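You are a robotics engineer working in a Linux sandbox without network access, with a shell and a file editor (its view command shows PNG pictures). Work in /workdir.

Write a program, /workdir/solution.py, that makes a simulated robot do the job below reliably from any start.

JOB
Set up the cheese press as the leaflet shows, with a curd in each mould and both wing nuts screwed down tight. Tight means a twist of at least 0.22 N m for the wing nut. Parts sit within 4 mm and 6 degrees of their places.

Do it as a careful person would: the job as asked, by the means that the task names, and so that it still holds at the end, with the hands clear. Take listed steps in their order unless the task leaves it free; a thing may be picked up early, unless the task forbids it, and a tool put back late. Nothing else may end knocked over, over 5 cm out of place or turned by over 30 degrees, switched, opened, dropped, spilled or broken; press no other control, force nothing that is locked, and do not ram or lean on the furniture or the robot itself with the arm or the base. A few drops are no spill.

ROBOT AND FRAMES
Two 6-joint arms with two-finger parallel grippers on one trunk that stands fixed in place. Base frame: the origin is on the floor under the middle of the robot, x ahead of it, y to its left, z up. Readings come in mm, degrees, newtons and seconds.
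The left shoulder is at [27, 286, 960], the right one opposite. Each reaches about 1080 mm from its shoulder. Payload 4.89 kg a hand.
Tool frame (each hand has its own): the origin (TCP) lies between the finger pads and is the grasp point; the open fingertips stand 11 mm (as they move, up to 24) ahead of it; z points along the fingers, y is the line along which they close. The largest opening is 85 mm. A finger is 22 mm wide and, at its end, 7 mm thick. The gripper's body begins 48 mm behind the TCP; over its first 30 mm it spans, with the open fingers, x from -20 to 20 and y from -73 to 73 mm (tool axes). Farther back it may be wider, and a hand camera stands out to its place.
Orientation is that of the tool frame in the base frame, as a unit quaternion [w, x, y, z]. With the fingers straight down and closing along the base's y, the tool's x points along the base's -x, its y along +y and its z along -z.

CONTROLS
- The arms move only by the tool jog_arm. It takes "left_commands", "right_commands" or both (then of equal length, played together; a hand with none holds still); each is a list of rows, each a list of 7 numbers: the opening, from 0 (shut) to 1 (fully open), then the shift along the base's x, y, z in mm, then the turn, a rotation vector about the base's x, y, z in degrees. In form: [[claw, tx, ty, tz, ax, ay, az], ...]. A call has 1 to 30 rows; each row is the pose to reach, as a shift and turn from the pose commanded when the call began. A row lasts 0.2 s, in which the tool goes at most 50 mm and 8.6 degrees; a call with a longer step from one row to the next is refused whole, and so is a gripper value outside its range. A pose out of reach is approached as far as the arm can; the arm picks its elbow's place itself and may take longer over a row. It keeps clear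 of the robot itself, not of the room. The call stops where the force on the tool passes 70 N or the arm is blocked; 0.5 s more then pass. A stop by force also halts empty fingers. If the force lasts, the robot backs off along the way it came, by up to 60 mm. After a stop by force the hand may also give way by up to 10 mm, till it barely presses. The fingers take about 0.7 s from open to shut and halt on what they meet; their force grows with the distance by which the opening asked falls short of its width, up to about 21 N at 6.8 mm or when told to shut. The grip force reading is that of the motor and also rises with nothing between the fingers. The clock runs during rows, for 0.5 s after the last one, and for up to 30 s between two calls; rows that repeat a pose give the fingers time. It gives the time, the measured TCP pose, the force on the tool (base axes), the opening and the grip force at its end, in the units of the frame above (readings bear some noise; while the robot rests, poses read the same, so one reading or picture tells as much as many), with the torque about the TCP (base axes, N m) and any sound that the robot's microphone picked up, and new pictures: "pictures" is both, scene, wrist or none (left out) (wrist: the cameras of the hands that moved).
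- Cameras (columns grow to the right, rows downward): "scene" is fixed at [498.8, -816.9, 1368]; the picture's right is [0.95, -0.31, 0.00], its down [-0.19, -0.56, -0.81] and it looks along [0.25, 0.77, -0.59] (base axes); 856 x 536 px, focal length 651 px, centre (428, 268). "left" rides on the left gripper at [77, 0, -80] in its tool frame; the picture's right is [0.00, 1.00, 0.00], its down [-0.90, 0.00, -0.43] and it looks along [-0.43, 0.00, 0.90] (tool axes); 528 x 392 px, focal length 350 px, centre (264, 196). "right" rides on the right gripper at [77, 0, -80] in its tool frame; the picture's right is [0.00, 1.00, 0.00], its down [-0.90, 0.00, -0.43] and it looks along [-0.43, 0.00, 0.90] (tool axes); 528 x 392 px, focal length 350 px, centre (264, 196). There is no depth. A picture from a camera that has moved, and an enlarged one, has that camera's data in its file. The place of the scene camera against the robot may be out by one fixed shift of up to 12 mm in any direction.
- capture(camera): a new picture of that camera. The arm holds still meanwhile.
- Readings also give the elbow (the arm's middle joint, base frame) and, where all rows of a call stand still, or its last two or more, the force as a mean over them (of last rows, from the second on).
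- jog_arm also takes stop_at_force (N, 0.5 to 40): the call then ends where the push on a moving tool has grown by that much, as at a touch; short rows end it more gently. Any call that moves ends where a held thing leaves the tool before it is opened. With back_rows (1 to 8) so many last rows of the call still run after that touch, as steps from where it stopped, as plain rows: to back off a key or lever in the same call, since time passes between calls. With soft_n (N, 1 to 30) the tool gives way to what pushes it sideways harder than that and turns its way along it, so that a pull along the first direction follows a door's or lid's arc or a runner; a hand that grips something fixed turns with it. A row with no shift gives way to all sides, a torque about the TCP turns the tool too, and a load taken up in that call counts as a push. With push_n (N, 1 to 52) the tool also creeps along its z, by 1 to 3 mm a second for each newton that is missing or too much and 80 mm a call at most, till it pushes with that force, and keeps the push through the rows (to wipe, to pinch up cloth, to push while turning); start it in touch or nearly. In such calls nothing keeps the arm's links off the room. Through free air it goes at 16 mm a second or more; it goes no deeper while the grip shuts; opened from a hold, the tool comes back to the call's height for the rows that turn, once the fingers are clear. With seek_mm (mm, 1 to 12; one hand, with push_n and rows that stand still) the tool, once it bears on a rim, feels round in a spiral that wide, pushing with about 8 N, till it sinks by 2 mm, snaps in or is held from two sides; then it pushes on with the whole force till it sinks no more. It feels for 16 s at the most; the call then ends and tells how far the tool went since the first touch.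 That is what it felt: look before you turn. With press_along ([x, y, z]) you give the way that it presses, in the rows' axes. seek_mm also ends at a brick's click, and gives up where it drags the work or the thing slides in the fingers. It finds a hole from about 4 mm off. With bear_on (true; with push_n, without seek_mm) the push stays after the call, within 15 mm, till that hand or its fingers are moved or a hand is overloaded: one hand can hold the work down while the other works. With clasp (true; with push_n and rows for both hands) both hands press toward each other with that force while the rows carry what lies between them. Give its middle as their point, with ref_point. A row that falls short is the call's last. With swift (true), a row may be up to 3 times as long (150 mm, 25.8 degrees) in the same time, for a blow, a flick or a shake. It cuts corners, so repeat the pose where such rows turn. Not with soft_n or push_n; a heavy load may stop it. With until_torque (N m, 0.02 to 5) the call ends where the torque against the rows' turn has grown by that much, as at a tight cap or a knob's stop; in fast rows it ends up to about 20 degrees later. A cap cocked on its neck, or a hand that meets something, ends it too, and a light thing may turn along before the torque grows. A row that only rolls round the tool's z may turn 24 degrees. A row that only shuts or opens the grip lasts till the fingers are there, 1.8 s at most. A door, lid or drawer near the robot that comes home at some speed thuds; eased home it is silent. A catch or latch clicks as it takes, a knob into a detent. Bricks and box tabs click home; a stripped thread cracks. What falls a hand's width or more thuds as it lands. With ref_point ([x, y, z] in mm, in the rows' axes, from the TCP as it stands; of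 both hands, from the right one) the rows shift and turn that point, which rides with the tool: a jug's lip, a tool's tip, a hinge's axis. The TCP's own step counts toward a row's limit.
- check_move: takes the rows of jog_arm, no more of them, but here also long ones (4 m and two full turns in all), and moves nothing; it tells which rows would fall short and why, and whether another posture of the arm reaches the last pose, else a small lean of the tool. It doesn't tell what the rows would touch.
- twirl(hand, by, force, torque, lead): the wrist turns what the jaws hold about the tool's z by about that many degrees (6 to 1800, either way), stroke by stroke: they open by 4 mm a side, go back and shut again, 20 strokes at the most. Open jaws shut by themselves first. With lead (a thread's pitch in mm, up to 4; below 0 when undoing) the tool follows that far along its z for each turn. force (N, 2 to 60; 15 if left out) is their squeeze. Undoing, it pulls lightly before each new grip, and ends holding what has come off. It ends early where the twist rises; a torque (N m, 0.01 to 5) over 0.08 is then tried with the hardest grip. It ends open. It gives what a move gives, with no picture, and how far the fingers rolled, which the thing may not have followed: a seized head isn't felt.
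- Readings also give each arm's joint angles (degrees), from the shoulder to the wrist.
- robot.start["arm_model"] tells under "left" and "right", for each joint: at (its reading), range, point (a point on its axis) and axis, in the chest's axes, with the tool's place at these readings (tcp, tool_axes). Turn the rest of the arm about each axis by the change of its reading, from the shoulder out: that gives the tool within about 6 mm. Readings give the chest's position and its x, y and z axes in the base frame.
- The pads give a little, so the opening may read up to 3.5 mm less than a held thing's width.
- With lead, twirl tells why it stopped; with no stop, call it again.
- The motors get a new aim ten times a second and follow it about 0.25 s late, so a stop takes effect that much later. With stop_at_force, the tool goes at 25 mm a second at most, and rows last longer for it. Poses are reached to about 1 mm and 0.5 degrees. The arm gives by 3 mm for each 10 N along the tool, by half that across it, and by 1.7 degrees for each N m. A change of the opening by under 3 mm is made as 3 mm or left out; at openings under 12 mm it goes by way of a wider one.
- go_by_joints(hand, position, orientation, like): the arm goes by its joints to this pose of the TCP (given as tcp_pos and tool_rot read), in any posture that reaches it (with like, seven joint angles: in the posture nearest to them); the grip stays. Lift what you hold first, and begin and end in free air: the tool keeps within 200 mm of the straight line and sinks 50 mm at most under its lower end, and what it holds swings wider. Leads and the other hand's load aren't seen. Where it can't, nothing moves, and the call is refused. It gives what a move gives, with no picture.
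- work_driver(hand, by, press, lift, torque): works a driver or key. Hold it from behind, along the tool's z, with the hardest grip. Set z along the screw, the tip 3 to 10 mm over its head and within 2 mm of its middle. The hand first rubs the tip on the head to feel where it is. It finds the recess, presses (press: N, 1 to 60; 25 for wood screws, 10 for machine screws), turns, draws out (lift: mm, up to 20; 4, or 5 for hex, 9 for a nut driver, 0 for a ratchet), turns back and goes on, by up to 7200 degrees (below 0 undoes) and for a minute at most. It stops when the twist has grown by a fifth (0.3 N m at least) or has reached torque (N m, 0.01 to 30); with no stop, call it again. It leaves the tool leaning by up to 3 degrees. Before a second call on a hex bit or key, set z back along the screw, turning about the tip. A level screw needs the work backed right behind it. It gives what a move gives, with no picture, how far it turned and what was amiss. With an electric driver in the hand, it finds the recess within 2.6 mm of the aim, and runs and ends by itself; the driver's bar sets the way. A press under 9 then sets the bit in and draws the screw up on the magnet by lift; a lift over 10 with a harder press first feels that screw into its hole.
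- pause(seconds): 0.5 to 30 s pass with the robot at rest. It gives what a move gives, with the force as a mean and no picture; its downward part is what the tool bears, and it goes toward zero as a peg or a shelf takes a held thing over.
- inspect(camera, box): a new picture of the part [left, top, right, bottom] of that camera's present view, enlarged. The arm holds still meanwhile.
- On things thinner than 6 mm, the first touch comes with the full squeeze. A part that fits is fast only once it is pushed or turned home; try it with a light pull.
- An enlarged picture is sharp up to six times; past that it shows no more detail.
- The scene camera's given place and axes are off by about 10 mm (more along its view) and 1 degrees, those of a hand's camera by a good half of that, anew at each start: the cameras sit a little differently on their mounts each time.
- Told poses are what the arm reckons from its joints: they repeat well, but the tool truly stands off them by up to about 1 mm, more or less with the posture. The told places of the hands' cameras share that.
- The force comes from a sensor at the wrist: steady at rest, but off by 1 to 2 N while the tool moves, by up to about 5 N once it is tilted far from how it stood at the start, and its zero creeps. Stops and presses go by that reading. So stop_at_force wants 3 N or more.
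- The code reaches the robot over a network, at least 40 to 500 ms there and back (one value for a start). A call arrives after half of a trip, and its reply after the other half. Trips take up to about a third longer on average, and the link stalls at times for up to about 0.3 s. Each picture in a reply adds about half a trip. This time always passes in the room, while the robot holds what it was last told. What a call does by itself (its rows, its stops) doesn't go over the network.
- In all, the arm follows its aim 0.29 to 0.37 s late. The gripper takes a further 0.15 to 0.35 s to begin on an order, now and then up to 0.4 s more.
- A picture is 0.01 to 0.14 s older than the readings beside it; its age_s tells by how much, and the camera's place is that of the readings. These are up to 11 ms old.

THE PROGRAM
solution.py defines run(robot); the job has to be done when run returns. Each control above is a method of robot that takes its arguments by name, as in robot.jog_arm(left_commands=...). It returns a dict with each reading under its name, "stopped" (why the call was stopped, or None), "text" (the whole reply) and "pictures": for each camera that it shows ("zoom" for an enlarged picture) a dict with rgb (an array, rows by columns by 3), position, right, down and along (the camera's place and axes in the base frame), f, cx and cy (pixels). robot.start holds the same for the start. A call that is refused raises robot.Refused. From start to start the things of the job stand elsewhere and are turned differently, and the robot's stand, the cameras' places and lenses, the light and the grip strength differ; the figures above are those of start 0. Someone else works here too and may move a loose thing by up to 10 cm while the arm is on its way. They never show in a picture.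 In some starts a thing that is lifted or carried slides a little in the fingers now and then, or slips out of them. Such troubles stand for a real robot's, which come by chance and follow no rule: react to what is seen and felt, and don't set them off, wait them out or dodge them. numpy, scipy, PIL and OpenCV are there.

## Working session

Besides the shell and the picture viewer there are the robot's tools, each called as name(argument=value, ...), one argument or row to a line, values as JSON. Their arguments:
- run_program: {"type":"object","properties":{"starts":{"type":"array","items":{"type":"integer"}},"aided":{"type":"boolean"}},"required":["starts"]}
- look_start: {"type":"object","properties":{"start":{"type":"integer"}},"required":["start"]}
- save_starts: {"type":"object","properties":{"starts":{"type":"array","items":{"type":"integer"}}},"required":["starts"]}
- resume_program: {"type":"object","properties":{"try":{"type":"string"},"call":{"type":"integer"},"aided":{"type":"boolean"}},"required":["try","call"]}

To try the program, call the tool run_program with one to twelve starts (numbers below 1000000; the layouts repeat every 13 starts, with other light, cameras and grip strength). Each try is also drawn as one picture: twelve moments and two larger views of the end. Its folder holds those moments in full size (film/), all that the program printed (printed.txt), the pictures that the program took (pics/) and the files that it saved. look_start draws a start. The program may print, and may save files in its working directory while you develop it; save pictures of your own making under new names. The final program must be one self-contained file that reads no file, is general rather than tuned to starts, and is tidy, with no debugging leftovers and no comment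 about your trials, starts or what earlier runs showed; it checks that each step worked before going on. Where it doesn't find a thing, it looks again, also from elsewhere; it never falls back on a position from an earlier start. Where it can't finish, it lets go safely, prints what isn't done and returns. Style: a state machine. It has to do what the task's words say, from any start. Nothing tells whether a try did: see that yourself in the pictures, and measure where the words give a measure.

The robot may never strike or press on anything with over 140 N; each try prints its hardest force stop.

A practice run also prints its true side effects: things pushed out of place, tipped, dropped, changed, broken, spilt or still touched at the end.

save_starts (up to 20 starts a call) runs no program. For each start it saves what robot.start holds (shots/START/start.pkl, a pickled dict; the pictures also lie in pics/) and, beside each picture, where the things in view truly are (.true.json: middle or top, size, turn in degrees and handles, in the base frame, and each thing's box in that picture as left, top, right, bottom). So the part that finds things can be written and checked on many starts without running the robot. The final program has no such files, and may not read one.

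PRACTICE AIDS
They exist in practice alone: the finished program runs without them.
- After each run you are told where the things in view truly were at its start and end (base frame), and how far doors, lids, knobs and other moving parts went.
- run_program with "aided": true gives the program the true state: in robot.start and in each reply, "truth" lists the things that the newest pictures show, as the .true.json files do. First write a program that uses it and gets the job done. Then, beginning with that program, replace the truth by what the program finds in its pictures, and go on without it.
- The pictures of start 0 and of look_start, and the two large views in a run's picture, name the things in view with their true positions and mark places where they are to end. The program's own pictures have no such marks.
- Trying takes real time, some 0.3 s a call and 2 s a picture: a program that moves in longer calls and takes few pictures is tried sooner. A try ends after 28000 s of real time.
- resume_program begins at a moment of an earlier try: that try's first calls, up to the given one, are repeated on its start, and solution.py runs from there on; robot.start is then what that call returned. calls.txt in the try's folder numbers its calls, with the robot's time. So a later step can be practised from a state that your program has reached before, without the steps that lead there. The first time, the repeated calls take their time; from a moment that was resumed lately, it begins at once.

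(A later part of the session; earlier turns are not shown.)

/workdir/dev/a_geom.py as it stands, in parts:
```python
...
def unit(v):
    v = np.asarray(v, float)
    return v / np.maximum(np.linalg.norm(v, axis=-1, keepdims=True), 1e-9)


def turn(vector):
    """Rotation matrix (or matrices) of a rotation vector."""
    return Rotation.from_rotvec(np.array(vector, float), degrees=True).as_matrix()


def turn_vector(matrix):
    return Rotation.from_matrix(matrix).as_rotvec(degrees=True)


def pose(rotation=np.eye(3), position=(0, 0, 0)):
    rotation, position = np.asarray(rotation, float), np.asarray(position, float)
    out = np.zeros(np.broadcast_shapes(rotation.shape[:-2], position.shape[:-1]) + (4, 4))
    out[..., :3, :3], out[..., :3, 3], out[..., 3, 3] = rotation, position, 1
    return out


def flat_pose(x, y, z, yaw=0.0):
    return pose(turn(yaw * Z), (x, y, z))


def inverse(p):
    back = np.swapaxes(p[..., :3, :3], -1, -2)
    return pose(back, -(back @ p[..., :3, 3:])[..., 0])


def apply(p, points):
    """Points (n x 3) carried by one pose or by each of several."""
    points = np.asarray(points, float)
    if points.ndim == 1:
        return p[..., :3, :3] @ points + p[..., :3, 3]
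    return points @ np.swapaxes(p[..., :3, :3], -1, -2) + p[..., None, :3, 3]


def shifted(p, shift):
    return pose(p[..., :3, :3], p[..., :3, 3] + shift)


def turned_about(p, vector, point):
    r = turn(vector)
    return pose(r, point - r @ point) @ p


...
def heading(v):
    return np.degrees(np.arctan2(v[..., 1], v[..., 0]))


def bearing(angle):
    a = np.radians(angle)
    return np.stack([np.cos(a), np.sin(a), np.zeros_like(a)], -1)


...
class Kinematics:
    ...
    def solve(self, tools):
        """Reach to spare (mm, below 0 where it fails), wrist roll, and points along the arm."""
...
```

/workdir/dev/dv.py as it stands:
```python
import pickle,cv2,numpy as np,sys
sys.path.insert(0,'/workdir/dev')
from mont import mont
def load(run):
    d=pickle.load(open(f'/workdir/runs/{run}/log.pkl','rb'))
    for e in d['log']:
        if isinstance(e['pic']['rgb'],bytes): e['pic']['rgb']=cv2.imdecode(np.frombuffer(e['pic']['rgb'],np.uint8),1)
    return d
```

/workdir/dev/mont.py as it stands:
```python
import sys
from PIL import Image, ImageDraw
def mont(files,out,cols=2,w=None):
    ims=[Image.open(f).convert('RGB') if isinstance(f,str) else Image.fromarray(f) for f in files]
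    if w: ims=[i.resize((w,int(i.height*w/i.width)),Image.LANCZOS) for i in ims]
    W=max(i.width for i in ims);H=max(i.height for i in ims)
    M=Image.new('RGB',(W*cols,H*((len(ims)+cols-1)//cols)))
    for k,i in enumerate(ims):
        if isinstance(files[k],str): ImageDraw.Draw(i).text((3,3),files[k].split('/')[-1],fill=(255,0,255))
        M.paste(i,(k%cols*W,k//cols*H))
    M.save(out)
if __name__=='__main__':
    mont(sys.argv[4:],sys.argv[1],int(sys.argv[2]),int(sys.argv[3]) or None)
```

run_program(
  starts=[8],
)

```text
start 8: the program ran to its end; ended at 117 s after 67 calls; force stops 0; side effects: none; picture: runs/007_start8/film.png
truly, at the start (base frame, mm): cheese press base middle [821.0, -1.0, 839.0], turned 3.0 degrees; whey pan middle [900.0, 202.0, 750.0], turned -90.0 degrees; cheese mould middle [651.0, 40.0, 771.0], turned -136.0 degrees; fresh curd middle [785.0, 131.0, 766.0], turned 92.0 degrees; press follower middle [733.0, 341.0, 761.0], turned -124.0 degrees; press spring middle [967.0, -324.0, 740.0], turned -89.0 degrees; cheese mould middle [671.0, 129.0, 771.0], turned 53.0 degrees; fresh curd middle [655.0, 215.0, 766.0], turned -43.0 degrees; press follower middle [912.0, 318.0, 761.0], turned 151.0 degrees; press spring middle [762.0, -293.0, 757.0], turned -55.0 degrees; wooden press bar middle [812.0, -272.0, 758.0], turned -90.0 degrees; red top bar middle [892.0, -272.0, 757.0], turned -90.0 degrees; wing nut middle [684.0, -348.0, 751.0], turned -31.0 degrees; wing nut middle [670.0, -272.0, 751.0], turned -82.0 degrees; blue work board middle [794.0, -17.0, 740.0], turned -90.0 degrees
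truly, at the end (base frame, mm): cheese press base middle [793.0, -35.0, 839.0], turned 90.0 degrees; whey pan middle [900.0, 202.0, 750.0], turned -90.0 degrees; cheese mould middle [651.0, 40.0, 771.0], turned -136.0 degrees; fresh curd middle [785.0, 131.0, 766.0], turned 92.0 degrees; press follower middle [733.0, 341.0, 761.0], turned -124.0 degrees; press spring middle [967.0, -324.0, 740.0], turned -89.0 degrees; cheese mould middle [671.0, 129.0, 771.0], turned 53.0 degrees; fresh curd middle [655.0, 215.0, 766.0], turned -43.0 degrees; press follower middle [912.0, 318.0, 761.0], turned 151.0 degrees; press spring middle [762.0, -293.0, 757.0], turned -55.0 degrees; wooden press bar middle [812.0, -272.0, 758.0], turned -90.0 degrees; red top bar middle [892.0, -272.0, 757.0], turned -90.0 degrees; wing nut middle [682.0, -346.0, 751.0], turned -31.0 degrees; wing nut middle [670.0, -268.0, 751.0], turned -82.0 degrees; blue work board middle [794.0, -17.0, 740.0], turned -90.0 degrees; cheese press leaflet middle [1101.0, 53.0, 863.0], turned -87.0 degrees
right t 96.9 at [731.1  -6.2 989.2] err [ 0.1 -0.2 -0.8] [-0.   0.3 -0.2] F [-0.6, 0.5, -0.1] T [-0.08, -0.08, 0.03] w 34.4 0.1 None []
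right t 98.5 at [730.8  -5.9 922.7] err [-0.2  0.1  0.7] [0.1 0.1 0.2] F [0.4, 0.3, 0.5] T [-0.03, 0.07, 0.04] w 34.4 0.0 None []
right t 100.0 at [730.8  -5.6 921.4] err [-0.2  0.4 -0.6] [0.1 0.1 0.2] F [1.0, 0.2, 0.5] T [-0.01, 0.1, 0.03] w 7.6 20.2 None []
right t 102.3 at [730.4  -6.7 991.5] err [-0.6 -0.7 -0.5] [-0.1  0.1  0.1] F [-0.8, 0.0, -8.5] T [-0.03, 0.58, -0.02] w 8.0 20.4 None []
right t 109.4 at [ 789.9 -125.6  992. ] err [-0.1 -0.6  0. ] [-0.2  0.2 -0.1] F [-0.1, 1.0, -7.6] T [-0.81, -0.02, 0.01] w 8.0 20.4 None []
right t 111.5 at [ 789.7 -124.7  935. ] err [-0.3  0.3  0. ] [0.3 0.3 0.3] F [-0.2, 0.5, -7.4] T [-0.77, -0.02, 0.04] w 8.0 20.7 None []
right t 114.3 at [ 790.9 -125.   921.8] err [0.9 0.  6.8] [ 0.8 -0.1 -0.1] F [-0.1, -0.4, -4.8] T [-0.27, -0.1, 0.05] w 7.6 20.1 stopped in row 11 (right hand): the force on the tool changed by as much as was asked; the commanded pose now lies on the row's line, as far along as the tool got ["stopped in row 11 (right hand): the force on the tool changed by as much as was asked; the commanded pose now lies on the row's line, as far along as the tool got"]
right t 115.6 at [ 790.3 -124.9  921.7] err [-0.6  0.1 -0.1] [-0.7 -0.2 -0. ] F [0.4, 1.2, 0.3] T [-0.16, 0.06, 0.0] w 34.4 0.1 None []
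right t 116.8 at [ 790.1 -124.9 1000. ] err [0.1 0.1 0. ] [ 0.   0.3 -0.1] F [-0.1, 0.2, -0.5] T [-0.03, 0.0, 0.02] w 34.4 0.1 None []
```

```bash
cd /workdir; python3 -c "
import sys;sys.path.insert(0,'dev')
from dv import *
d=load('007_start8')
print([e['name'] for e in d['log']])
L=d['log']
def g(n): return [e['pic']['rgb'] for e in L if e['name']==n]
mont(g('pan')[:2]+g('nut')[:5]+g('whole')[:1]+g('rhole')[:1]+g('post')+g('spring')[-1:]+g('lift')[1:],'/tmp/m.png',4,w=480)
"
```

```text
['pan', 'pan', 'pan', 'base', 'base', 'base', 'base', 'nut', 'nut', 'nut', 'nut', 'nut', 'spring', 'spring', 'whole', 'whole', 'rhole', 'rhole', 'spring', 'base', 'base', 'base', 'base', 'post', 'lift', 'lift']
```

View /tmp/m.png

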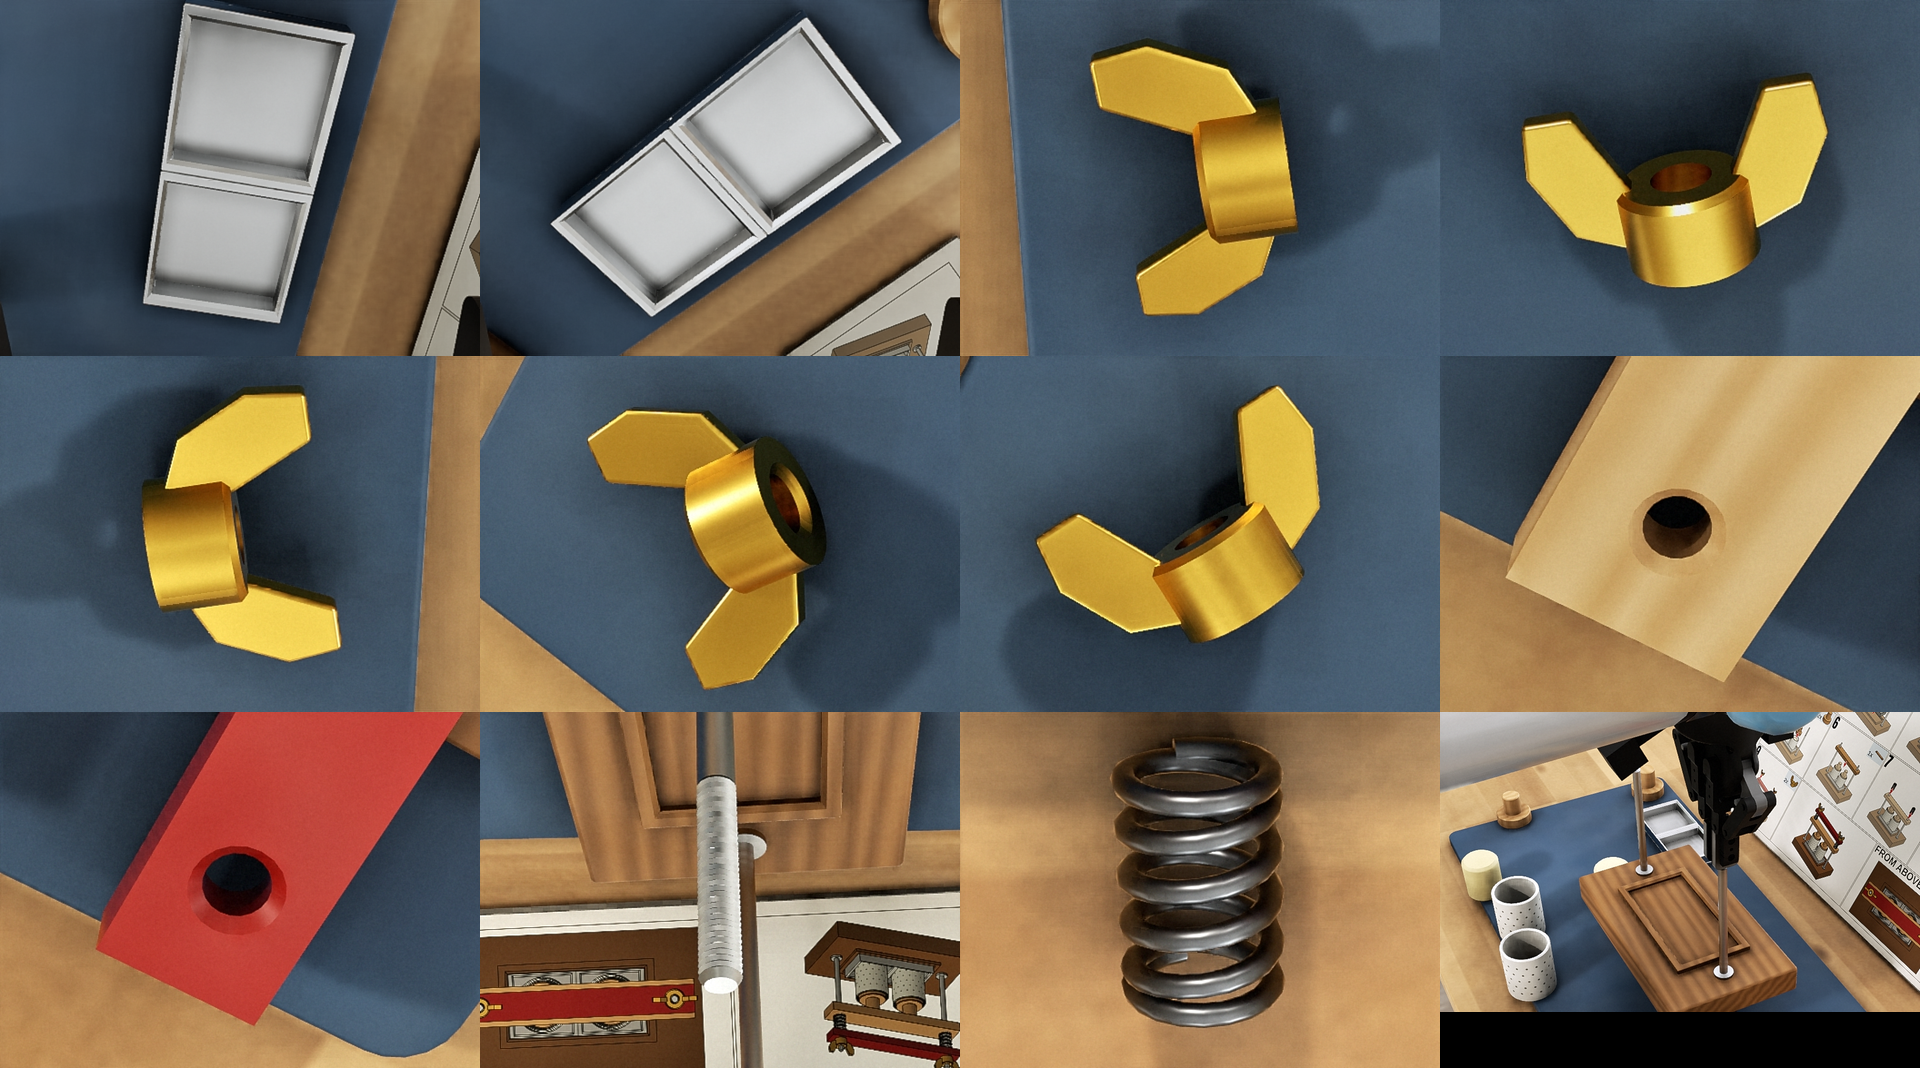

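```bash
cd /workdir/dev; cat > b_shape.py <<'EOF'


# ---------------------------------------------------------------- shapes

class Solid:
    """A box, or a cylinder about its own z, given by its middle and half sizes."""

    def __init__(self, place, half, round_=False):
        self.place, self.half, self.round = place, np.array(half, float), round_
        self.back = inverse(place)

    def moved(self, by):
        return Solid(by @ self.place, self.half, self.round)

    def distance(self, points):
        p = points @ self.back[:3, :3].T + self.back[:3, 3]
        if self.round:
            gaps = np.hypot(p[..., 0], p[..., 1]) - self.half[0], np.abs(p[..., 2]) - self.half[2]
        else:
            gaps = [np.abs(p[..., k]) - self.half[k] for k in range(3)]
        return np.sqrt(sum(np.maximum(g, 0) ** 2 for g in gaps)) + np.minimum(np.maximum.reduce(gaps), 0)

    def hides(self, points, eye, grow):
        """Whether the solid, grown by so much, stands between each point and the eye."""
        half = np.maximum(self.half + grow, 0.01)
        origin = apply(self.back, eye)
        ray = apply(self.back, points) - origin
        ray[np.abs(ray) < 1e-9] = 1e-9
        first, last = (-half - origin) / ray, (half - origin) / ray
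        first, last = np.minimum(first, last), np.maximum(first, last)
        if self.round:
            a, b = ray[:, 0] ** 2 + ray[:, 1] ** 2, ray[:, :2] @ origin[:2]
            root = np.sqrt(np.maximum(b * b - a * (origin[:2] @ origin[:2] - half[0] ** 2), 0))
            first[:, :2], last[:, :2] = ((-b - root) / a)[:, None], ((-b + root) / a)[:, None]
        return np.maximum(first.max(1), 0) < np.minimum(last.min(1), 1)


def block(x, y, z):
    """A box from its three spans."""
    spans = np.sort(np.array([x, y, z], float), axis=1)
    return Solid(pose(position=spans.mean(1)), (spans[:, 1] - spans[:, 0]) / 2)


def rod(radius, low, high, x=0.0):
    return Solid(pose(position=(x, 0, (low + high) / 2)), (radius, radius, (high - low) / 2), True)


class Shape:
    """The edges and solids of a thing. Its origin is the middle of its foot, z up, x along its length."""

    def __init__(self, spacing):
        self.spacing, self.solids, self.barrels = spacing, [], []
        self.points, self.tangents = np.zeros((0, 3)), np.zeros((0, 3))

    def add(self, points, tangents):
        self.points = np.vstack([self.points, points])
        self.tangents = np.vstack([self.tangents, np.broadcast_to(tangents, points.shape)])

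    def steps(self, length, least=2):
        count = max(least, int(round(length / self.spacing)))
        return (np.arange(count) + 0.5) / count

    def line(self, a, b):
        a, b = np.array(a, float), np.array(b, float)
        self.add(a + self.steps(np.linalg.norm(b - a))[:, None] * (b - a), unit(b - a))

    def loop(self, corners):
        for a, b in zip(corners, np.roll(corners, 1, axis=0)):
            self.line(a, b)

    def rectangle(self, length, width, z, x=0.0):
        self.loop([(x + i * length / 2, j * width / 2, z) for i, j in ((1, 1), (-1, 1), (-1, -1), (1, -1))])

    def ring(self, radius, z, x=0.0):
        angles = 360 * self.steps(2 * np.pi * radius, 16)
        self.add(radius * bearing(angles) + (x, 0, z), bearing(angles + 90))

    def barrel(self, radius, low, high, x=0.0):
        """A cylinder whose flanks show as edges."""
        self.solids.append(rod(radius, low, high, x))
        self.barrels.append((radius, x, low + (high - low) * self.steps(high - low)))

    def slab(self, length, width, low, high):
        self.solids.append(block((-length / 2, length / 2), (-width / 2, width / 2), (low, high)))
        self.rectangle(length, width, high)
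        self.rectangle(length, width, low)

    def outline(self, eye):
        """Points on the edges that face the eye, with their tangents, all in the shape's frame."""
        points, tangents = [self.points], [self.tangents]
        for radius, x, heights in self.barrels:
            to_eye = eye - (x, 0, 0)
            spread = np.degrees(np.arccos(min(1.0, radius / max(np.hypot(*to_eye[:2]), 1e-6))))
            for side in (-spread, spread) if spread > 35 else ():
                points.append(radius * bearing(heading(to_eye) + side) + (x, 0, 0) + heights[:, None] * Z)
                tangents.append(np.tile(Z, (len(heights), 1)))
        points, tangents = np.vstack(points), np.vstack(tangents)
        seen = ~hidden(points, eye, self.solids, -0.25)
        return points[seen], tangents[seen]


def hidden(points, eye, solids, grow):
    out = np.zeros(len(points), bool)
    if len(points):
        middle = points.mean(0)
        sight, spread = unit(middle - eye), np.linalg.norm(points - middle, axis=1).max()
        for solid in solids:
            offset = solid.place[:3, 3] - eye
            if np.linalg.norm(offset - (offset @ sight) * sight) < np.linalg.norm(solid.half) + spread + grow:
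                out |= solid.hides(points, eye, grow)
    return out
EOF
cat > d_view.py <<'EOF'


# ---------------------------------------------------------------- pictures and edge fitting

MOUNT = pose(np.array([[0, 1, 0], [-0.903, 0, -0.4296], [-0.4296, 0, 0.903]]).T, (77, 0, -80))


class Camera:
    """A hand camera: how it truly sits, as a correction to its told pose."""

    def __init__(self):
        self.fix = np.eye(4)


class View:
    """One picture with the tool pose and opening at which it was taken."""

    def __init__(self, picture, camera, opening):
        self.rgb, self.camera, self.opening = picture["rgb"], camera, opening
        self.f, self.centre = picture["f"], np.array([picture["cx"], picture["cy"]]) - 0.5
        axes = np.array([picture["right"], picture["down"], picture["along"]], float).T
        self.told = pose(Rotation.from_matrix(axes).as_matrix(), picture["position"])
        self.tool = self.told @ inverse(MOUNT)
        self.size = np.array(self.rgb.shape[1::-1])
        self.gripper = [solid.moved(self.tool) for solid in finger_solids(opening)]
        self.cache = {}

    @property
    def place(self):
        return self.told @ self.camera.fix

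    @property
    def eye(self):
        return self.place[:3, 3]

    def project(self, points):
        """Pixels and depths of points in the base frame."""
        place = self.place
        local = (points - place[:3, 3]) @ place[:3, :3]
        depth = np.maximum(local[..., 2], 1.0)
        return self.centre + self.f * local[..., :2] / depth[..., None], depth

    def inside(self, pixels, border=2):
        return np.all((pixels >= border) & (pixels <= self.size - 1 - border), axis=-1)

    def blurred(self, sigma):
        sigma = 0.7 * 1.6 ** max(0, round(np.log(sigma / 0.7) / np.log(1.6)))
        if sigma not in self.cache:
            self.cache[sigma] = cv2.GaussianBlur(self.rgb.astype(np.float32), (0, 0), sigma)
        return self.cache[sigma]

    def outline(self, shape, place, blockers=(), fingers=True):
        """The edge points of a shape that this picture can show: points, pixels, normals and depths."""
        points, tangents = shape.outline(apply(inverse(place), self.eye))
        points, tangents = apply(place, points), tangents @ place[:3, :3].T
        pixels, depth = self.project(points)
        along = self.project(points + 0.5 * tangents)[0] - pixels
        keep = self.inside(pixels, 3) & (np.linalg.norm(along, axis=1) * depth / self.f > 0.1)
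        keep[keep] = ~hidden(points[keep], self.eye, blockers, 1.0)
        if fingers:
            keep[keep] = ~hidden(points[keep], self.eye, self.gripper, 1.0)
        return points[keep], pixels[keep], unit(along[keep, ::-1] * (1, -1)), depth[keep]

    def nearest_edges(self, pixels, normals, reach):
        """Offset (pixels) and strength (0 to 1) of the best edge within reach along each normal."""
        step = reach / 6
        offsets = np.arange(-8, 9) * step
        spots = pixels[:, None] + offsets[:, None] * normals[:, None]
        image, aside = self.blurred(0.9 * step), max(1.2, step) * normals[:, None, ::-1] * (1, -1)
        profile = sum(cv2.remap(image, (spots + k * aside).astype(np.float32), None, cv2.INTER_CUBIC,
                                borderMode=cv2.BORDER_REPLICATE) for k in (-1, 0, 1)) / 3
        slope = np.linalg.norm(profile[:, 2:] - profile[:, :-2], axis=2) * max(1.0, 0.8 / step)
        left, middle, right = slope[:, :-2], slope[:, 1:-1], slope[:, 2:]
        strength = np.where((middle >= left) & (middle > right), middle ** 2 / (middle ** 2 + 14.0 ** 2), 0)
        best = np.argmax(strength * middle ** 0.25 * np.exp(-(offsets[2:-2] / reach) ** 2), axis=1)
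        pick = np.arange(len(pixels)), best
        bend = np.minimum(left[pick] - 2 * middle[pick] + right[pick], -1e-6)
        return offsets[2:-2][best] + step * np.clip(0.5 * (left[pick] - right[pick]) / bend, -1, 1), strength[pick]

    def measure(self, shape, place, reach, blockers=(), fingers=True):
        """How far (mm) each edge lies from where it is expected, and how that depends on a shift of its point."""
        points, pixels, normals, depth = self.outline(shape, place, blockers, fingers)
        if len(points) < 4:
            return None
        pixel = np.median(depth) / self.f
        offset, strength = self.nearest_edges(pixels, normals, max(reach / pixel, 1.8))
        slant = -np.sum(normals * (pixels - self.centre), axis=1) / self.f
        gradient = np.c_[normals, slant] @ self.place[:3, :3].T
        return points, gradient, offset * depth / self.f, strength, max(reach, 1.8 * pixel), pixel


def nudge(place, step, about):
    return shifted(turned_about(place, step[3:], about), step[:3])


def motion_rows(points, gradient, about):
    """Change of each edge's offset with a shift and with a turn about a point."""
    return np.c_[gradient, np.radians(np.cross(points - about, gradient))]


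def robust_step(rows, offsets, weights, reach, stiffness, pull):
    """Least squares with outliers left out and a prior: stiffness (matrix) times the step wants to be pull."""
    step = np.zeros(rows.shape[1])
    for width in (1.5, 1.0, 0.7, 0.5):
        w = weights * np.maximum(1 - ((offsets - rows @ step) / (width * reach)) ** 2, 0) ** 2
        information = (rows.T * w) @ rows + stiffness
        step = np.linalg.solve(information, (rows.T * w) @ offsets + pull)
    return step, information


class Fit:
    """A fitted pose, the share of its edges that were found, how many were looked for, and its spread."""

    def __init__(self, place, support=0.0, count=0, spread=np.full(6, np.inf)):
        self.place, self.support, self.count, self.spread = place, support, count, spread


FLAT = (20, 20, 1.0, 0.02, 0.02, 20)
FREE = (20, 20, 20, 20, 20, 20)


def fit(shape, guess, views, slack=FREE, reaches=(3.0, 2.0, 1.2, 0.8), blockers=(), axes=np.eye(3)):
    """Moves a shape until its edges lie on those in the pictures. slack is how far it may stray, along axes."""
    frame = np.kron(np.eye(2), axes)
    stiffness = frame @ np.diag(1 / np.square(np.array(slack, float))) @ frame.T
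    place, result = guess, Fit(guess)
    middle = shape.points.mean(0)
    for reach in reaches:
        about = apply(place, middle)
        found = [m for m in (view.measure(shape, place, reach, blockers) for view in views) if m]
        if not found:
            return Fit(place)
        rows = np.vstack([motion_rows(m[0], m[1], about) for m in found])
        offsets, strength = (np.concatenate([m[k] for m in found]) for k in (2, 3))
        window, pixel = (np.concatenate([np.full(len(m[2]), m[k]) for m in found]) for k in (4, 5))
        strayed = np.r_[about - apply(guess, middle), turn_vector(place[:3, :3] @ guess[:3, :3].T)]
        weights = strength / (0.6 + pixel + 0.3 * reach) ** 2
        step, information = robust_step(rows, offsets, weights, window, stiffness, -stiffness @ strayed)
        place = nudge(place, step, about)
        near = np.exp(-((offsets - rows @ step) / (0.5 + 0.6 * pixel)) ** 2)
        result = Fit(place, float(np.mean(strength * near)), len(offsets), np.sqrt(np.diag(np.linalg.inv(information))))
    return result
EOF
cat > x_id.py <<'EOF'
from dv import load, mont
import pickle
def pad_tip(w): return 11+np.sqrt(57.5**2-(37-(85-min(w,85))/2)**2)-44.0
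def finger_solids(w):
    t=pad_tip(w); out=[]
    for s in (-1,1):
        out+=[block((-11,11),(s*w/2,s*(w/2+8)),(t-38,t)),block((-9,9),(s*w/2,s*(w/2+14)),(t-38,t-6)),block((-14,14),(s*w/2,s*(w/2+32)),(t-62,t-38))]
    return out+[block((-20,20),(-70,70),(-105,-46))]
def base_shape(p):
    s=Shape(6); H=p['H']
    s.slab(230,130,0,H)
    s.rectangle(p['fl'],p['fw'],H+p['fh']); s.rectangle(p['il'],p['iw'],H+p['fh'])
    s.rectangle(p['fl'],p['fw'],H); s.rectangle(p['il'],p['iw'],H)
    for k in (-1,1):
        s.solids+=[block((-p['fl']/2,p['fl']/2),(k*p['iw']/2,k*p['fw']/2),(H,H+p['fh'])),block((k*p['il']/2,k*p['fl']/2),(-p['fw']/2,p['fw']/2),(H,H+p['fh']))]
        x=k*p['px']
        s.ring(p['wr'],H+p['wh'],x); s.solids.append(rod(p['wr'],H,H+p['wh'],x))
        s.barrel(p['pr'],27,150,x); s.barrel(p['tr'],150,192,x); s.ring(p['er'],p['top'],x)
    return s
def draw(view,shape,place,col=(255,0,255),im=None,scale=1,fingers=True):
    if im is None: im=cv2.resize(view.rgb,None,fx=scale,fy=scale,interpolation=cv2.INTER_CUBIC)
    for u in view.outline(shape,place,fingers=fingers)[1]: cv2.circle(im,tuple(np.round(((u+.5)*scale-.5)*16).astype(int)),16,col,-1,cv2.LINE_AA,4)
    return im
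def views_of(d,cams,names):
    return [View(e['pic'],cams[e['cam']],e['read'][e['cam']+'_width']) for e in d['log'] if e['cam'] in cams and e['name'].startswith(names)]
def joint(make,params,free,groups,reaches,cams_free=True,slack=FLAT,fingers=True):
    """groups: list of [place, views]; fits shape params, places and cameras together"""
    cams=list({id(v.camera):v.camera for g in groups for v in g[1]}.values()) if cams_free else []
    n=len(free)+6*len(groups)+6*len(cams); guess=[g[0] for g in groups]
    for reach in reaches:
        shape=make(params); var=[make({**params,k:params[k]+1e-3}) for k in free]
        R=[];O=[];W=[];Wi=[]
        for gi,(place,views) in enumerate(groups):
            for v in views:
                m=v.measure(shape,place,reach,fingers=fingers)
                if not m: continue
                r=np.zeros((len(m[2]),n)); o=len(free)+6*gi
                r[:,o:o+6]=motion_rows(m[0],m[1],place[:3,3])
                if cams_free:
                    o=len(free)+6*len(groups)+6*cams.index(v.camera)
                    r[:,o:o+6]=-motion_rows(m[0],m[1],v.eye)@np.kron(np.eye(2),v.place[:3,:3])
                if free:
                    from scipy.spatial import cKDTree
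                    eye=apply(inverse(place),v.eye); loc=apply(inverse(place),m[0])
                    for k,sv in enumerate(var):
                        pts=sv.outline(eye)[0]; dd,ii=cKDTree(pts).query(loc)
                        dl=np.where(dd[:,None]<3e-3,(pts[ii]-loc)/1e-3,0)
                        r[:,k]=np.sum((dl@place[:3,:3].T)*m[1],1)
                R.append(r);O.append(m[2]);W.append(m[3]/(0.3+m[5]+.3*reach)**2);Wi.append(np.full(len(m[2]),m[4]))
        sig=np.r_[[3.]*len(free),np.tile(slack,len(groups)),np.tile([5,5,5,.6,.6,.6],len(cams))]
        stray=np.concatenate([np.zeros(len(free))]+[np.r_[g[0][:3,3]-q[:3,3],turn_vector(g[0][:3,:3]@q[:3,:3].T)] for g,q in zip(groups,guess)]+[np.r_[c.fix[:3,3],turn_vector(c.fix[:3,:3])] for c in cams])
        R=np.vstack(R);O=np.concatenate(O);W=np.concatenate(W)
        st,inf=robust_step(R,O,W,np.concatenate(Wi),np.diag(1/sig**2),-stray/sig**2)
        for k,name in enumerate(free): params[name]+=st[k]
        for gi,g in enumerate(groups): g[0]=nudge(g[0],st[len(free)+6*gi:][:6],g[0][:3,3])
        for ci,c in enumerate(cams):
            s6=st[len(free)+6*len(groups)+6*ci:][:6]; c.fix=c.fix@pose(turn(s6[3:]),s6[:3])
    res=O-R@st
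    return np.median(np.abs(res)),np.mean(np.abs(res)<.6)
EOF
cat > t1.py <<'EOF'
exec(''.join(open('/workdir/dev/'+f).read() for f in('a_geom.py','b_shape.py','d_view.py','x_id.py')))
np.set_printoptions(precision=2,suppress=True,linewidth=160)
P=dict(H=25,fl=140,fw=73,il=128,iw=61,fh=5,px=90,wr=9,wh=1.5,pr=4,tr=4,er=3,top=194)
d=load('007_start8'); cams={h:Camera() for h in('left','right')}
vs=views_of(d,cams,('base',))
g=[[flat_pose(821,-1,742,3),vs]]
print(joint(base_shape,P,[],g,[10,10,8,8,6,4,3,2],slack=(1,1,.1,.01,.01,1)))
print(joint(base_shape,P,list(P),g,[3,3,2,2,1.5,1.5,1,1],slack=(1,1,.1,.01,.01,1)))
print({k:round(v,2) for k,v in P.items()},g[0][0][:3,3])
for c in cams.values(): print(c.fix[:3,3],turn_vector(c.fix[:3,:3]))
mont([draw(v,base_shape(P),g[0][0],scale=1.5) for v in vs[1::2]],'/tmp/m.png',2)
EOF
python3 t1.py
```

```text
(np.float64(0.3549800031182303), np.float64(0.6595856281143456))
(np.float64(0.18926514495623), np.float64(0.8670431211498973))
{'H': np.float64(25.35), 'fl': np.float64(144.04), 'fw': np.float64(75.65), 'il': np.float64(127.83), 'iw': np.float64(64.83), 'fh': np.float64(5.98), 'px': np.float64(90.23), 'wr': np.float64(9.18), 'wh': np.float64(4.59), 'pr': np.float64(3.67), 'tr': np.float64(4.15), 'er': np.float64(3.06), 'top': np.float64(192.44)} [820.27  -1.09 742.01]
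[ 0.55 -0.65 -0.51] [-0.12 -0.07 -0.46]
[-0.2 -2.9  8.4] [-0.71  0.05  0.42]
```

View /tmp/m.png

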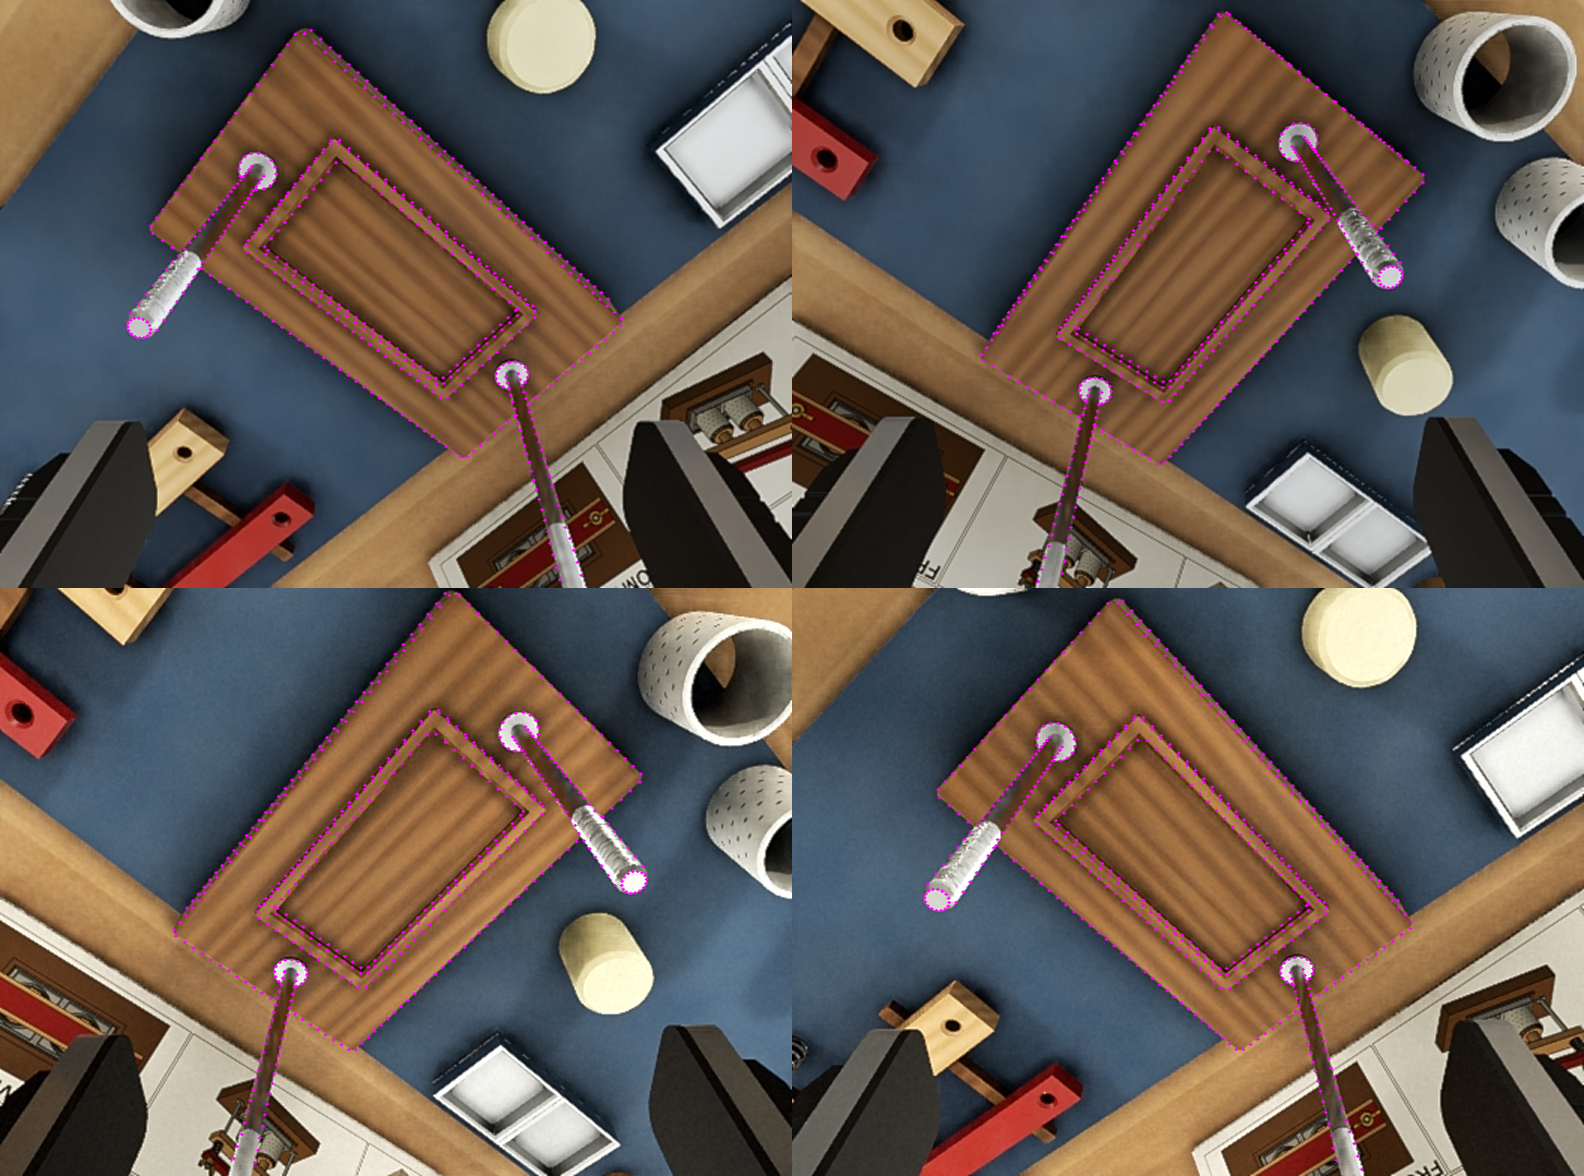

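```bash
cd /workdir/dev; cat > t1.py <<'EOF'
exec(''.join(open('/workdir/dev/'+f).read() for f in('a_geom.py','b_shape.py','d_view.py','x_id.py')))
np.set_printoptions(precision=2,suppress=True,linewidth=160)
def base_shape(p):
    s=Shape(6); H=p['H']
    s.slab(p['L'],p['W'],p['Hb'],p['Hs'])
    s.rectangle(p['fl'],p['fw'],p['fh']); s.rectangle(p['il'],p['iw'],p['fh'])
    s.rectangle(p['fl'],p['fw'],H); s.rectangle(p['jl'],p['jw'],H)
    for k in (-1,1):
        s.solids+=[block((-p['fl']/2,p['fl']/2),(k*p['iw']/2,k*p['fw']/2),(20,p['fh'])),block((k*p['il']/2,k*p['fl']/2),(-p['fw']/2,p['fw']/2),(20,p['fh']))]
        x=k*p['px']
        s.ring(p['wr'],p['wh'],x); s.solids.append(rod(p['wr'],H,p['wh'],x))
        s.barrel(p['pr'],32,145,x); s.barrel(p['tr'],152,190,x); s.ring(p['er'],p['top'],x)
    return s
P=dict(L=230,W=130,H=28,Hs=26,Hb=2,fl=144,fw=76,il=133,iw=65,jl=129,jw=62,fh=32,px=90,wr=9,wh=30,pr=4,tr=4,er=3,top=194)
G=[];C={}
for s in (0,5,6,7,8,9,10,11,12):
    d=load('006_start%d'%s); cams={h:Camera() for h in('left','right')}
    b=[t for t in d['truth'] if 'base' in t['name']][0]
    vs=views_of(d,cams,('base','survey3','survey4','survey5'))
    g=[[flat_pose(*b['centre'][:2],742,b['yaw']),vs]]
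    r=joint(base_shape,P,[],g,[10,10,8,8,6,4,3,2],slack=(1,1,.1,.01,.01,1))
    for v in vs: v.cache={}
    G+=g;C[s]=cams
print(joint(base_shape,P,[k for k in P if k not in('top',)],G,[2,2,1.5,1.5,1,1],slack=(1,1,.1,.01,.01,1)))
print({k:round(float(v),2) for k,v in P.items()})
for (s,cams),g in zip(C.items(),G):
    print(s,g[0][:3,3],*[np.r_[c.fix[:3,3],turn_vector(c.fix[:3,:3])] for c in cams.values()])
pickle.dump({s:{h:c.fix for h,c in cams.items()} for s,cams in C.items()},open('cal.pkl','wb'))
ims=[]
for (s,cams),g in list(zip(C.items(),G))[:4]:
    v=g[1][1]; im=cv2.resize((255*(v.rgb/255)**.6).astype(np.uint8),None,fx=3,fy=3,interpolation=cv2.INTER_CUBIC)
    f=Shape(2)
    for k in(-1,1):
        for y in (42.5,):
            f.loop([(11,k*y,-26),(11,k*y,11),(-11,k*y,11),(-11,k*y,-26)])
        f.line((11,k*49.5,-26),(11,k*49.5,11));f.line((11,k*49.5,11),(11,k*42.5,11))
    ims.append(draw(v,f,v.tool,im=im,scale=3,fingers=False)[700:,:500] )
mont(ims,'/tmp/m.png',4,w=420)
EOF
time python3 t1.py
```

```text
(np.float64(0.20218401405915296), np.float64(0.8730890302700262))
{'L': 229.48, 'W': 129.51, 'H': 31.73, 'Hs': 26.85, 'Hb': 2.01, 'fl': 143.35, 'fw': 75.17, 'il': 131.35, 'iw': 64.28, 'jl': 127.29, 'jw': 60.59, 'fh': 33.12, 'px': 89.88, 'wr': 9.17, 'wh': 31.35, 'pr': 3.71, 'tr': 4.09, 'er': 3.04, 'top': 194.0}
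0 [823.17 -82.86 742.01] [-4.86  4.64  2.13  0.02  0.35  0.41] [-6.79 -3.    5.47  0.64 -0.06 -0.68]
5 [730.58  -2.85 741.99] [ 2.31  3.66 -6.91  0.2   0.59  0.17] [ 0.49  1.77 -1.03  0.25 -0.42 -0.2 ]
6 [806.94 -89.94 742.  ] [-3.61  1.12 -8.79  0.08 -0.17  0.37] [-3.16  2.43  7.9   0.27  0.07  0.65]
7 [849.81 -12.02 742.01] [-1.54  2.64  2.64 -0.06 -0.55  0.06] [ 1.66  0.82 13.45  0.18 -0.31 -0.07]
8 [820.4   -1.08 742.01] [ 2.11  0.81 -0.67 -0.01 -0.33  0.14] [ 0.85 -1.57  8.56 -0.62 -0.14  0.98]
9 [823.93 -40.37 742.01] [3.6  1.19 7.26 0.4  0.48 0.19] [ 4.85 -2.24  1.78 -0.28  0.04  0.14]
10 [826.91  36.21 741.99] [ 9.22 -0.82  0.5  -0.66  0.38  0.16] [  4.43   2.67 -13.58   0.08   0.06   0.13]
11 [791.68 -68.14 742.01] [ 8.19 -4.75 -0.26  0.12 -0.33 -0.45] [-1.33  2.03  4.71 -0.18  0.68 -0.7 ]
12 [ 811.16 -106.45  742.01] [-5.63 -4.33  6.45  0.35  0.33  0.49] [ 3.69  3.01  5.31 -0.31  0.04  0.24]
real	0m43.499s
user	0m51.106s
sys	0m1.845s
```

View /tmp/m.png

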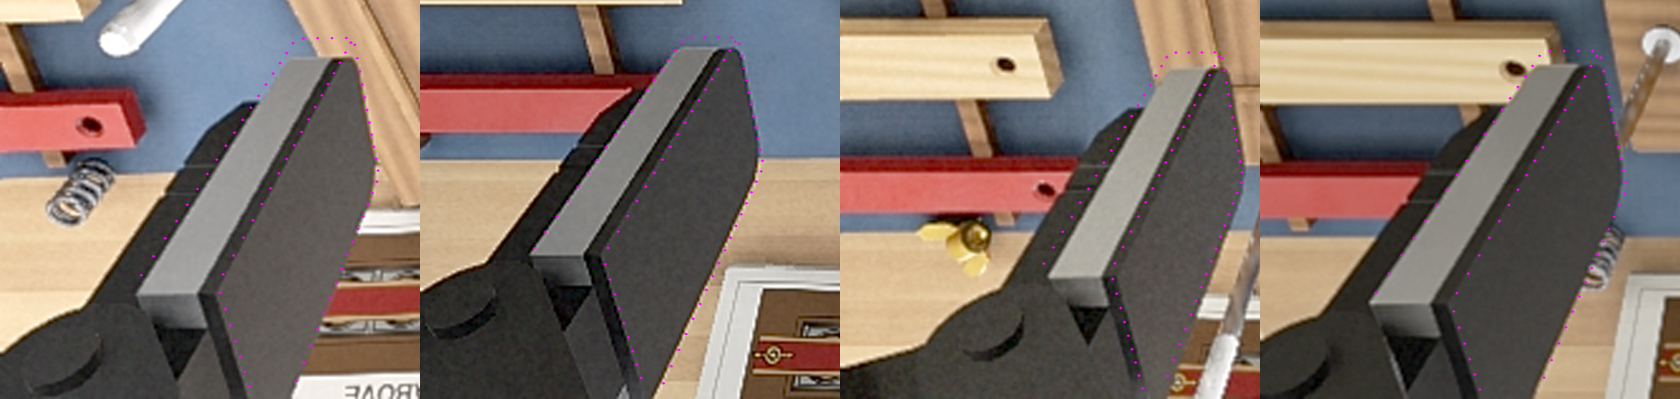

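```bash
cd /workdir/dev; cat >> x_id.py <<'EOF'
def base_shape(p):
    s=Shape(6); H=p['H']
    s.slab(p['L'],p['W'],p['Hb'],p['Hs'])
    s.rectangle(p['fl'],p['fw'],p['fh']); s.rectangle(p['il'],p['iw'],p['fh'])
    for k in (-1,1):
        x=k*p['px']
        s.ring(p['wr'],p['wh'],x); s.solids.append(rod(p['wr'],H,p['wh'],x))
        s.barrel(p['pr'],32,145,x); s.barrel(p['tr'],152,190,x); s.ring(p['er'],p['top'],x)
    return s
def finger_shape(p,w=85.2):
    f=Shape(1.5)
    for k in(-1,1):
        y=w/2
        f.line((p['xs'],k*(y+p['y1']),-24),(p['xs'],k*(y+p['y1']),6))
        f.line((p['xs'],k*(y+p['y2']),-24),(p['xs'],k*(y+p['y2']),2))
        f.line((p['xs'],k*(y+2),p['zb']),(p['xs'],k*(y+6.5),p['zb']))
        f.line((6,k*(y+p['y0']),p['zt']),(-6,k*(y+p['y0']),p['zt']))
        f.line((p['xf'],k*(y+p['y0']),5),(p['xf'],k*(y+p['y0']),-20))
        f.line((p['xc'],k*(y+1),9),(p['xc'],k*(y+6.5),9))
    return f
def joint2(makes,params,free,groups,reaches,cams_free=True):
    """groups: [make index, place or None (tool), views, slack, weight]"""
    from scipy.spatial import cKDTree
    cams=list({id(v.camera):v.camera for g in groups for v in g[2]}.values()) if cams_free else []
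    n=len(free)+6*len(groups)+6*len(cams); guess=[g[1] for g in groups]
    for reach in reaches:
        shapes=[m(params) for m in makes]; var=[[m({**params,k:params[k]+1e-3}) for k in free] for m in makes]
        R=[];O=[];W=[];Wi=[];I=[]
        for gi,(mi,pl,views,slack,wt) in enumerate(groups):
            for v in views:
                place=v.tool if pl is None else pl
                m=v.measure(shapes[mi],place,reach*(.5 if pl is None else 1),fingers=pl is not None)
                v.cache={}
                if not m: continue
                r=np.zeros((len(m[2]),n),np.float32); o=len(free)+6*gi
                if pl is not None: r[:,o:o+6]=motion_rows(m[0],m[1],place[:3,3])
                if cams_free:
                    o=len(free)+6*len(groups)+6*cams.index(v.camera)
                    r[:,o:o+6]=-motion_rows(m[0],m[1],v.eye)@np.kron(np.eye(2),v.place[:3,:3])
                eye=apply(inverse(place),v.eye); loc=apply(inverse(place),m[0])
                for k,sv in enumerate(var[mi]):
                    if np.array_equal(sv.points,shapes[mi].points) and [b[:2] for b in sv.barrels]==[b[:2] for b in shapes[mi].barrels]: continue
                    pts=sv.outline(eye)[0]; dd,ii=cKDTree(pts).query(loc)
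                    dl=np.where(dd[:,None]<3e-3,(pts[ii]-loc)/1e-3,0)
                    r[:,k]=np.sum((dl@place[:3,:3].T)*m[1],1)
                R.append(r);O.append(m[2]);W.append(wt*m[3]/(0.3+m[5]+.3*reach)**2);Wi.append(np.full(len(m[2]),m[4]));I.append(np.full(len(m[2]),gi))
        sig=np.concatenate([[1.]*len(free)]+[g[3] for g in groups]+[np.tile([6,6,6,.6,.6,.6],len(cams))])
        stray=np.concatenate([np.zeros(len(free))]+[np.zeros(6) if q is None else np.r_[g[1][:3,3]-q[:3,3],turn_vector(g[1][:3,:3]@q[:3,:3].T)] for g,q in zip(groups,guess)]+[np.r_[c.fix[:3,3],turn_vector(c.fix[:3,:3])] for c in cams])
        R=np.vstack(R);O=np.concatenate(O);W=np.concatenate(W);I=np.concatenate(I)
        st,inf=robust_step(R,O,W,np.concatenate(Wi),np.diag(1/sig**2),-stray/sig**2)
        for k,name in enumerate(free): params[name]+=st[k]
        for gi,g in enumerate(groups):
            if g[1] is not None: g[1]=nudge(g[1],st[len(free)+6*gi:][:6],g[1][:3,3])
        for ci,c in enumerate(cams):
            s6=st[len(free)+6*len(groups)+6*ci:][:6]; c.fix=c.fix@pose(turn(s6[3:]),s6[:3])
    res=O-R@st
    return np.array([np.median(np.abs(res[I==gi])) for gi in range(len(groups))])
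EOF
cat > t1.py <<'EOF'
exec(''.join(open('/workdir/dev/'+f).read() for f in('a_geom.py','b_shape.py','d_view.py','x_id.py')))
np.set_printoptions(precision=2,suppress=True,linewidth=160)
P=dict(L=229.5,W=129.5,H=30,Hs=26.8,Hb=2,fl=143.4,fw=75.2,il=131.4,iw=64.3,fh=33.1,px=90,wr=9.15,wh=31.4,pr=3.7,tr=4.1,er=3.05,top=194,xs=11,y0=0,y1=1.2,y2=7.5,zb=-26.5,zt=11,xf=-11,xc=10.5)
cal=pickle.load(open('cal.pkl','rb'))
G=[];C={}
for s in (0,5,6,7,8,9,10,11,12):
    d=load('006_start%d'%s); cams={h:Camera() for h in('left','right')}
    for h in cams: cams[h].fix=cal[s][h]
    b=[t for t in d['truth'] if 'base' in t['name']][0]
    for h in cams:
        vs=[v for v in views_of(d,cams,('base','survey3','survey4','survey5')) if v.camera is cams[h]]
        G.append([0,flat_pose(*b['centre'][:2],742,b['yaw']),vs,(1,1,.1,.01,.01,1),.3])
        G.append([1,None,vs[:3],(1,)*6,3])
    C[s]=cams
mk=[base_shape,finger_shape]
r=joint2(mk,P,[],G,[4,3,2])
r=joint2(mk,P,[k for k in P if k not in('top','H','y0')],G,[2,1.5,1.5,1,1,1]);print(r[::2],r[1::2])
print({k:round(float(v),2) for k,v in P.items()})
for i,(s,cams) in enumerate(C.items()):
    print(s,G[4*i][1][:3,3],G[4*i+2][1][:3,3]-G[4*i][1][:3,3],*[np.r_[c.fix[:3,3],turn_vector(c.fix[:3,:3])] for c in cams.values()])
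pickle.dump({s:{h:c.fix for h,c in cams.items()} for s,cams in C.items()},open('cal2.pkl','wb'));pickle.dump(P,open('P.pkl','wb'))
ims=[]
for g in G[1:16:4]:
    v=g[2][1]; im=cv2.resize((255*(v.rgb/255)**.6).astype(np.uint8),None,fx=3,fy=3,interpolation=cv2.INTER_CUBIC)
    ims.append(draw(v,finger_shape(P),v.tool,im=im,scale=3,fingers=False)[700:,:500] )
mont(ims,'/tmp/m.png',4,w=420)
EOF
time python3 t1.py
```

```text
[0.15 0.16 0.17 0.18 0.2  0.19 0.18 0.21 0.16 0.17 0.22 0.17 0.14 0.16 0.17 0.17 0.24 0.17] [0.03 0.03 0.05 0.04 0.03 0.05 0.03 0.03 0.03 0.03 0.04 0.04 0.03 0.03 0.05 0.04 0.08 0.05]
{'L': 229.46, 'W': 129.52, 'H': 30.0, 'Hs': 26.81, 'Hb': 2.0, 'fl': 143.35, 'fw': 75.35, 'il': 131.34, 'iw': 64.29, 'fh': 33.08, 'px': 89.86, 'wr': 9.17, 'wh': 31.36, 'pr': 3.71, 'tr': 4.1, 'er': 3.05, 'top': 194.0, 'xs': 11.28, 'y0': 0.0, 'y1': 1.46, 'y2': 6.62, 'zb': -26.46, 'zt': 10.95, 'xf': -10.56, 'xc': 10.15}
0 [822.77 -82.91 741.95] [ 0.5   0.06 -0.05] [-5.19  4.19  2.62 -0.02  0.36  0.47] [-6.68 -2.93  6.1   0.66 -0.08 -0.61]
5 [730.49  -2.92 741.96] [0.27 0.13 0.04] [ 2.05  4.14 -6.79  0.28  0.62  0.13] [ 0.38  2.06 -1.11  0.28 -0.4  -0.24]
6 [806.59 -90.37 741.95] [0.33 0.48 0.05] [-4.85  1.09 -8.34  0.09 -0.06  0.51] [-3.28  2.49  7.81  0.28  0.09  0.65]
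7 [849.88 -12.24 741.95] [-0.08  0.33  0.08] [-1.85  2.98  2.94 -0.01 -0.52  0.09] [ 1.05  0.44 13.21  0.12 -0.21 -0.09]
8 [820.6   -0.87 741.95] [-0.31 -0.34  0.05] [ 2.06  1.1  -0.26  0.05 -0.29  0.14] [ 0.71 -1.4   8.44 -0.58 -0.13  0.95]
9 [825.33 -39.94 742.08] [-1.53 -0.33 -0.14] [ 4.49  0.6   6.14  0.34  0.48 -0.04] [ 4.84 -2.39  2.17 -0.3   0.05 -0.  ]
10 [826.96  36.   741.94] [-0.17  0.45  0.04] [ 9.01 -0.61  0.8  -0.64  0.4   0.15] [  4.2    2.43 -13.5    0.03   0.12   0.01]
11 [791.56 -67.84 741.99] [ 0.34 -0.67  0.05] [ 8.29 -5.07 -0.2   0.1  -0.32 -0.5 ] [-1.33  1.87  4.16 -0.24  0.63 -0.67]
12 [ 811.74 -106.48  742.02] [-0.61  0.04 -0.04] [-4.88 -3.75  5.62  0.39  0.26  0.4 ] [ 3.55  3.04  5.29 -0.3   0.06  0.19]
real	0m33.982s
user	0m39.741s
sys	0m3.611s
```

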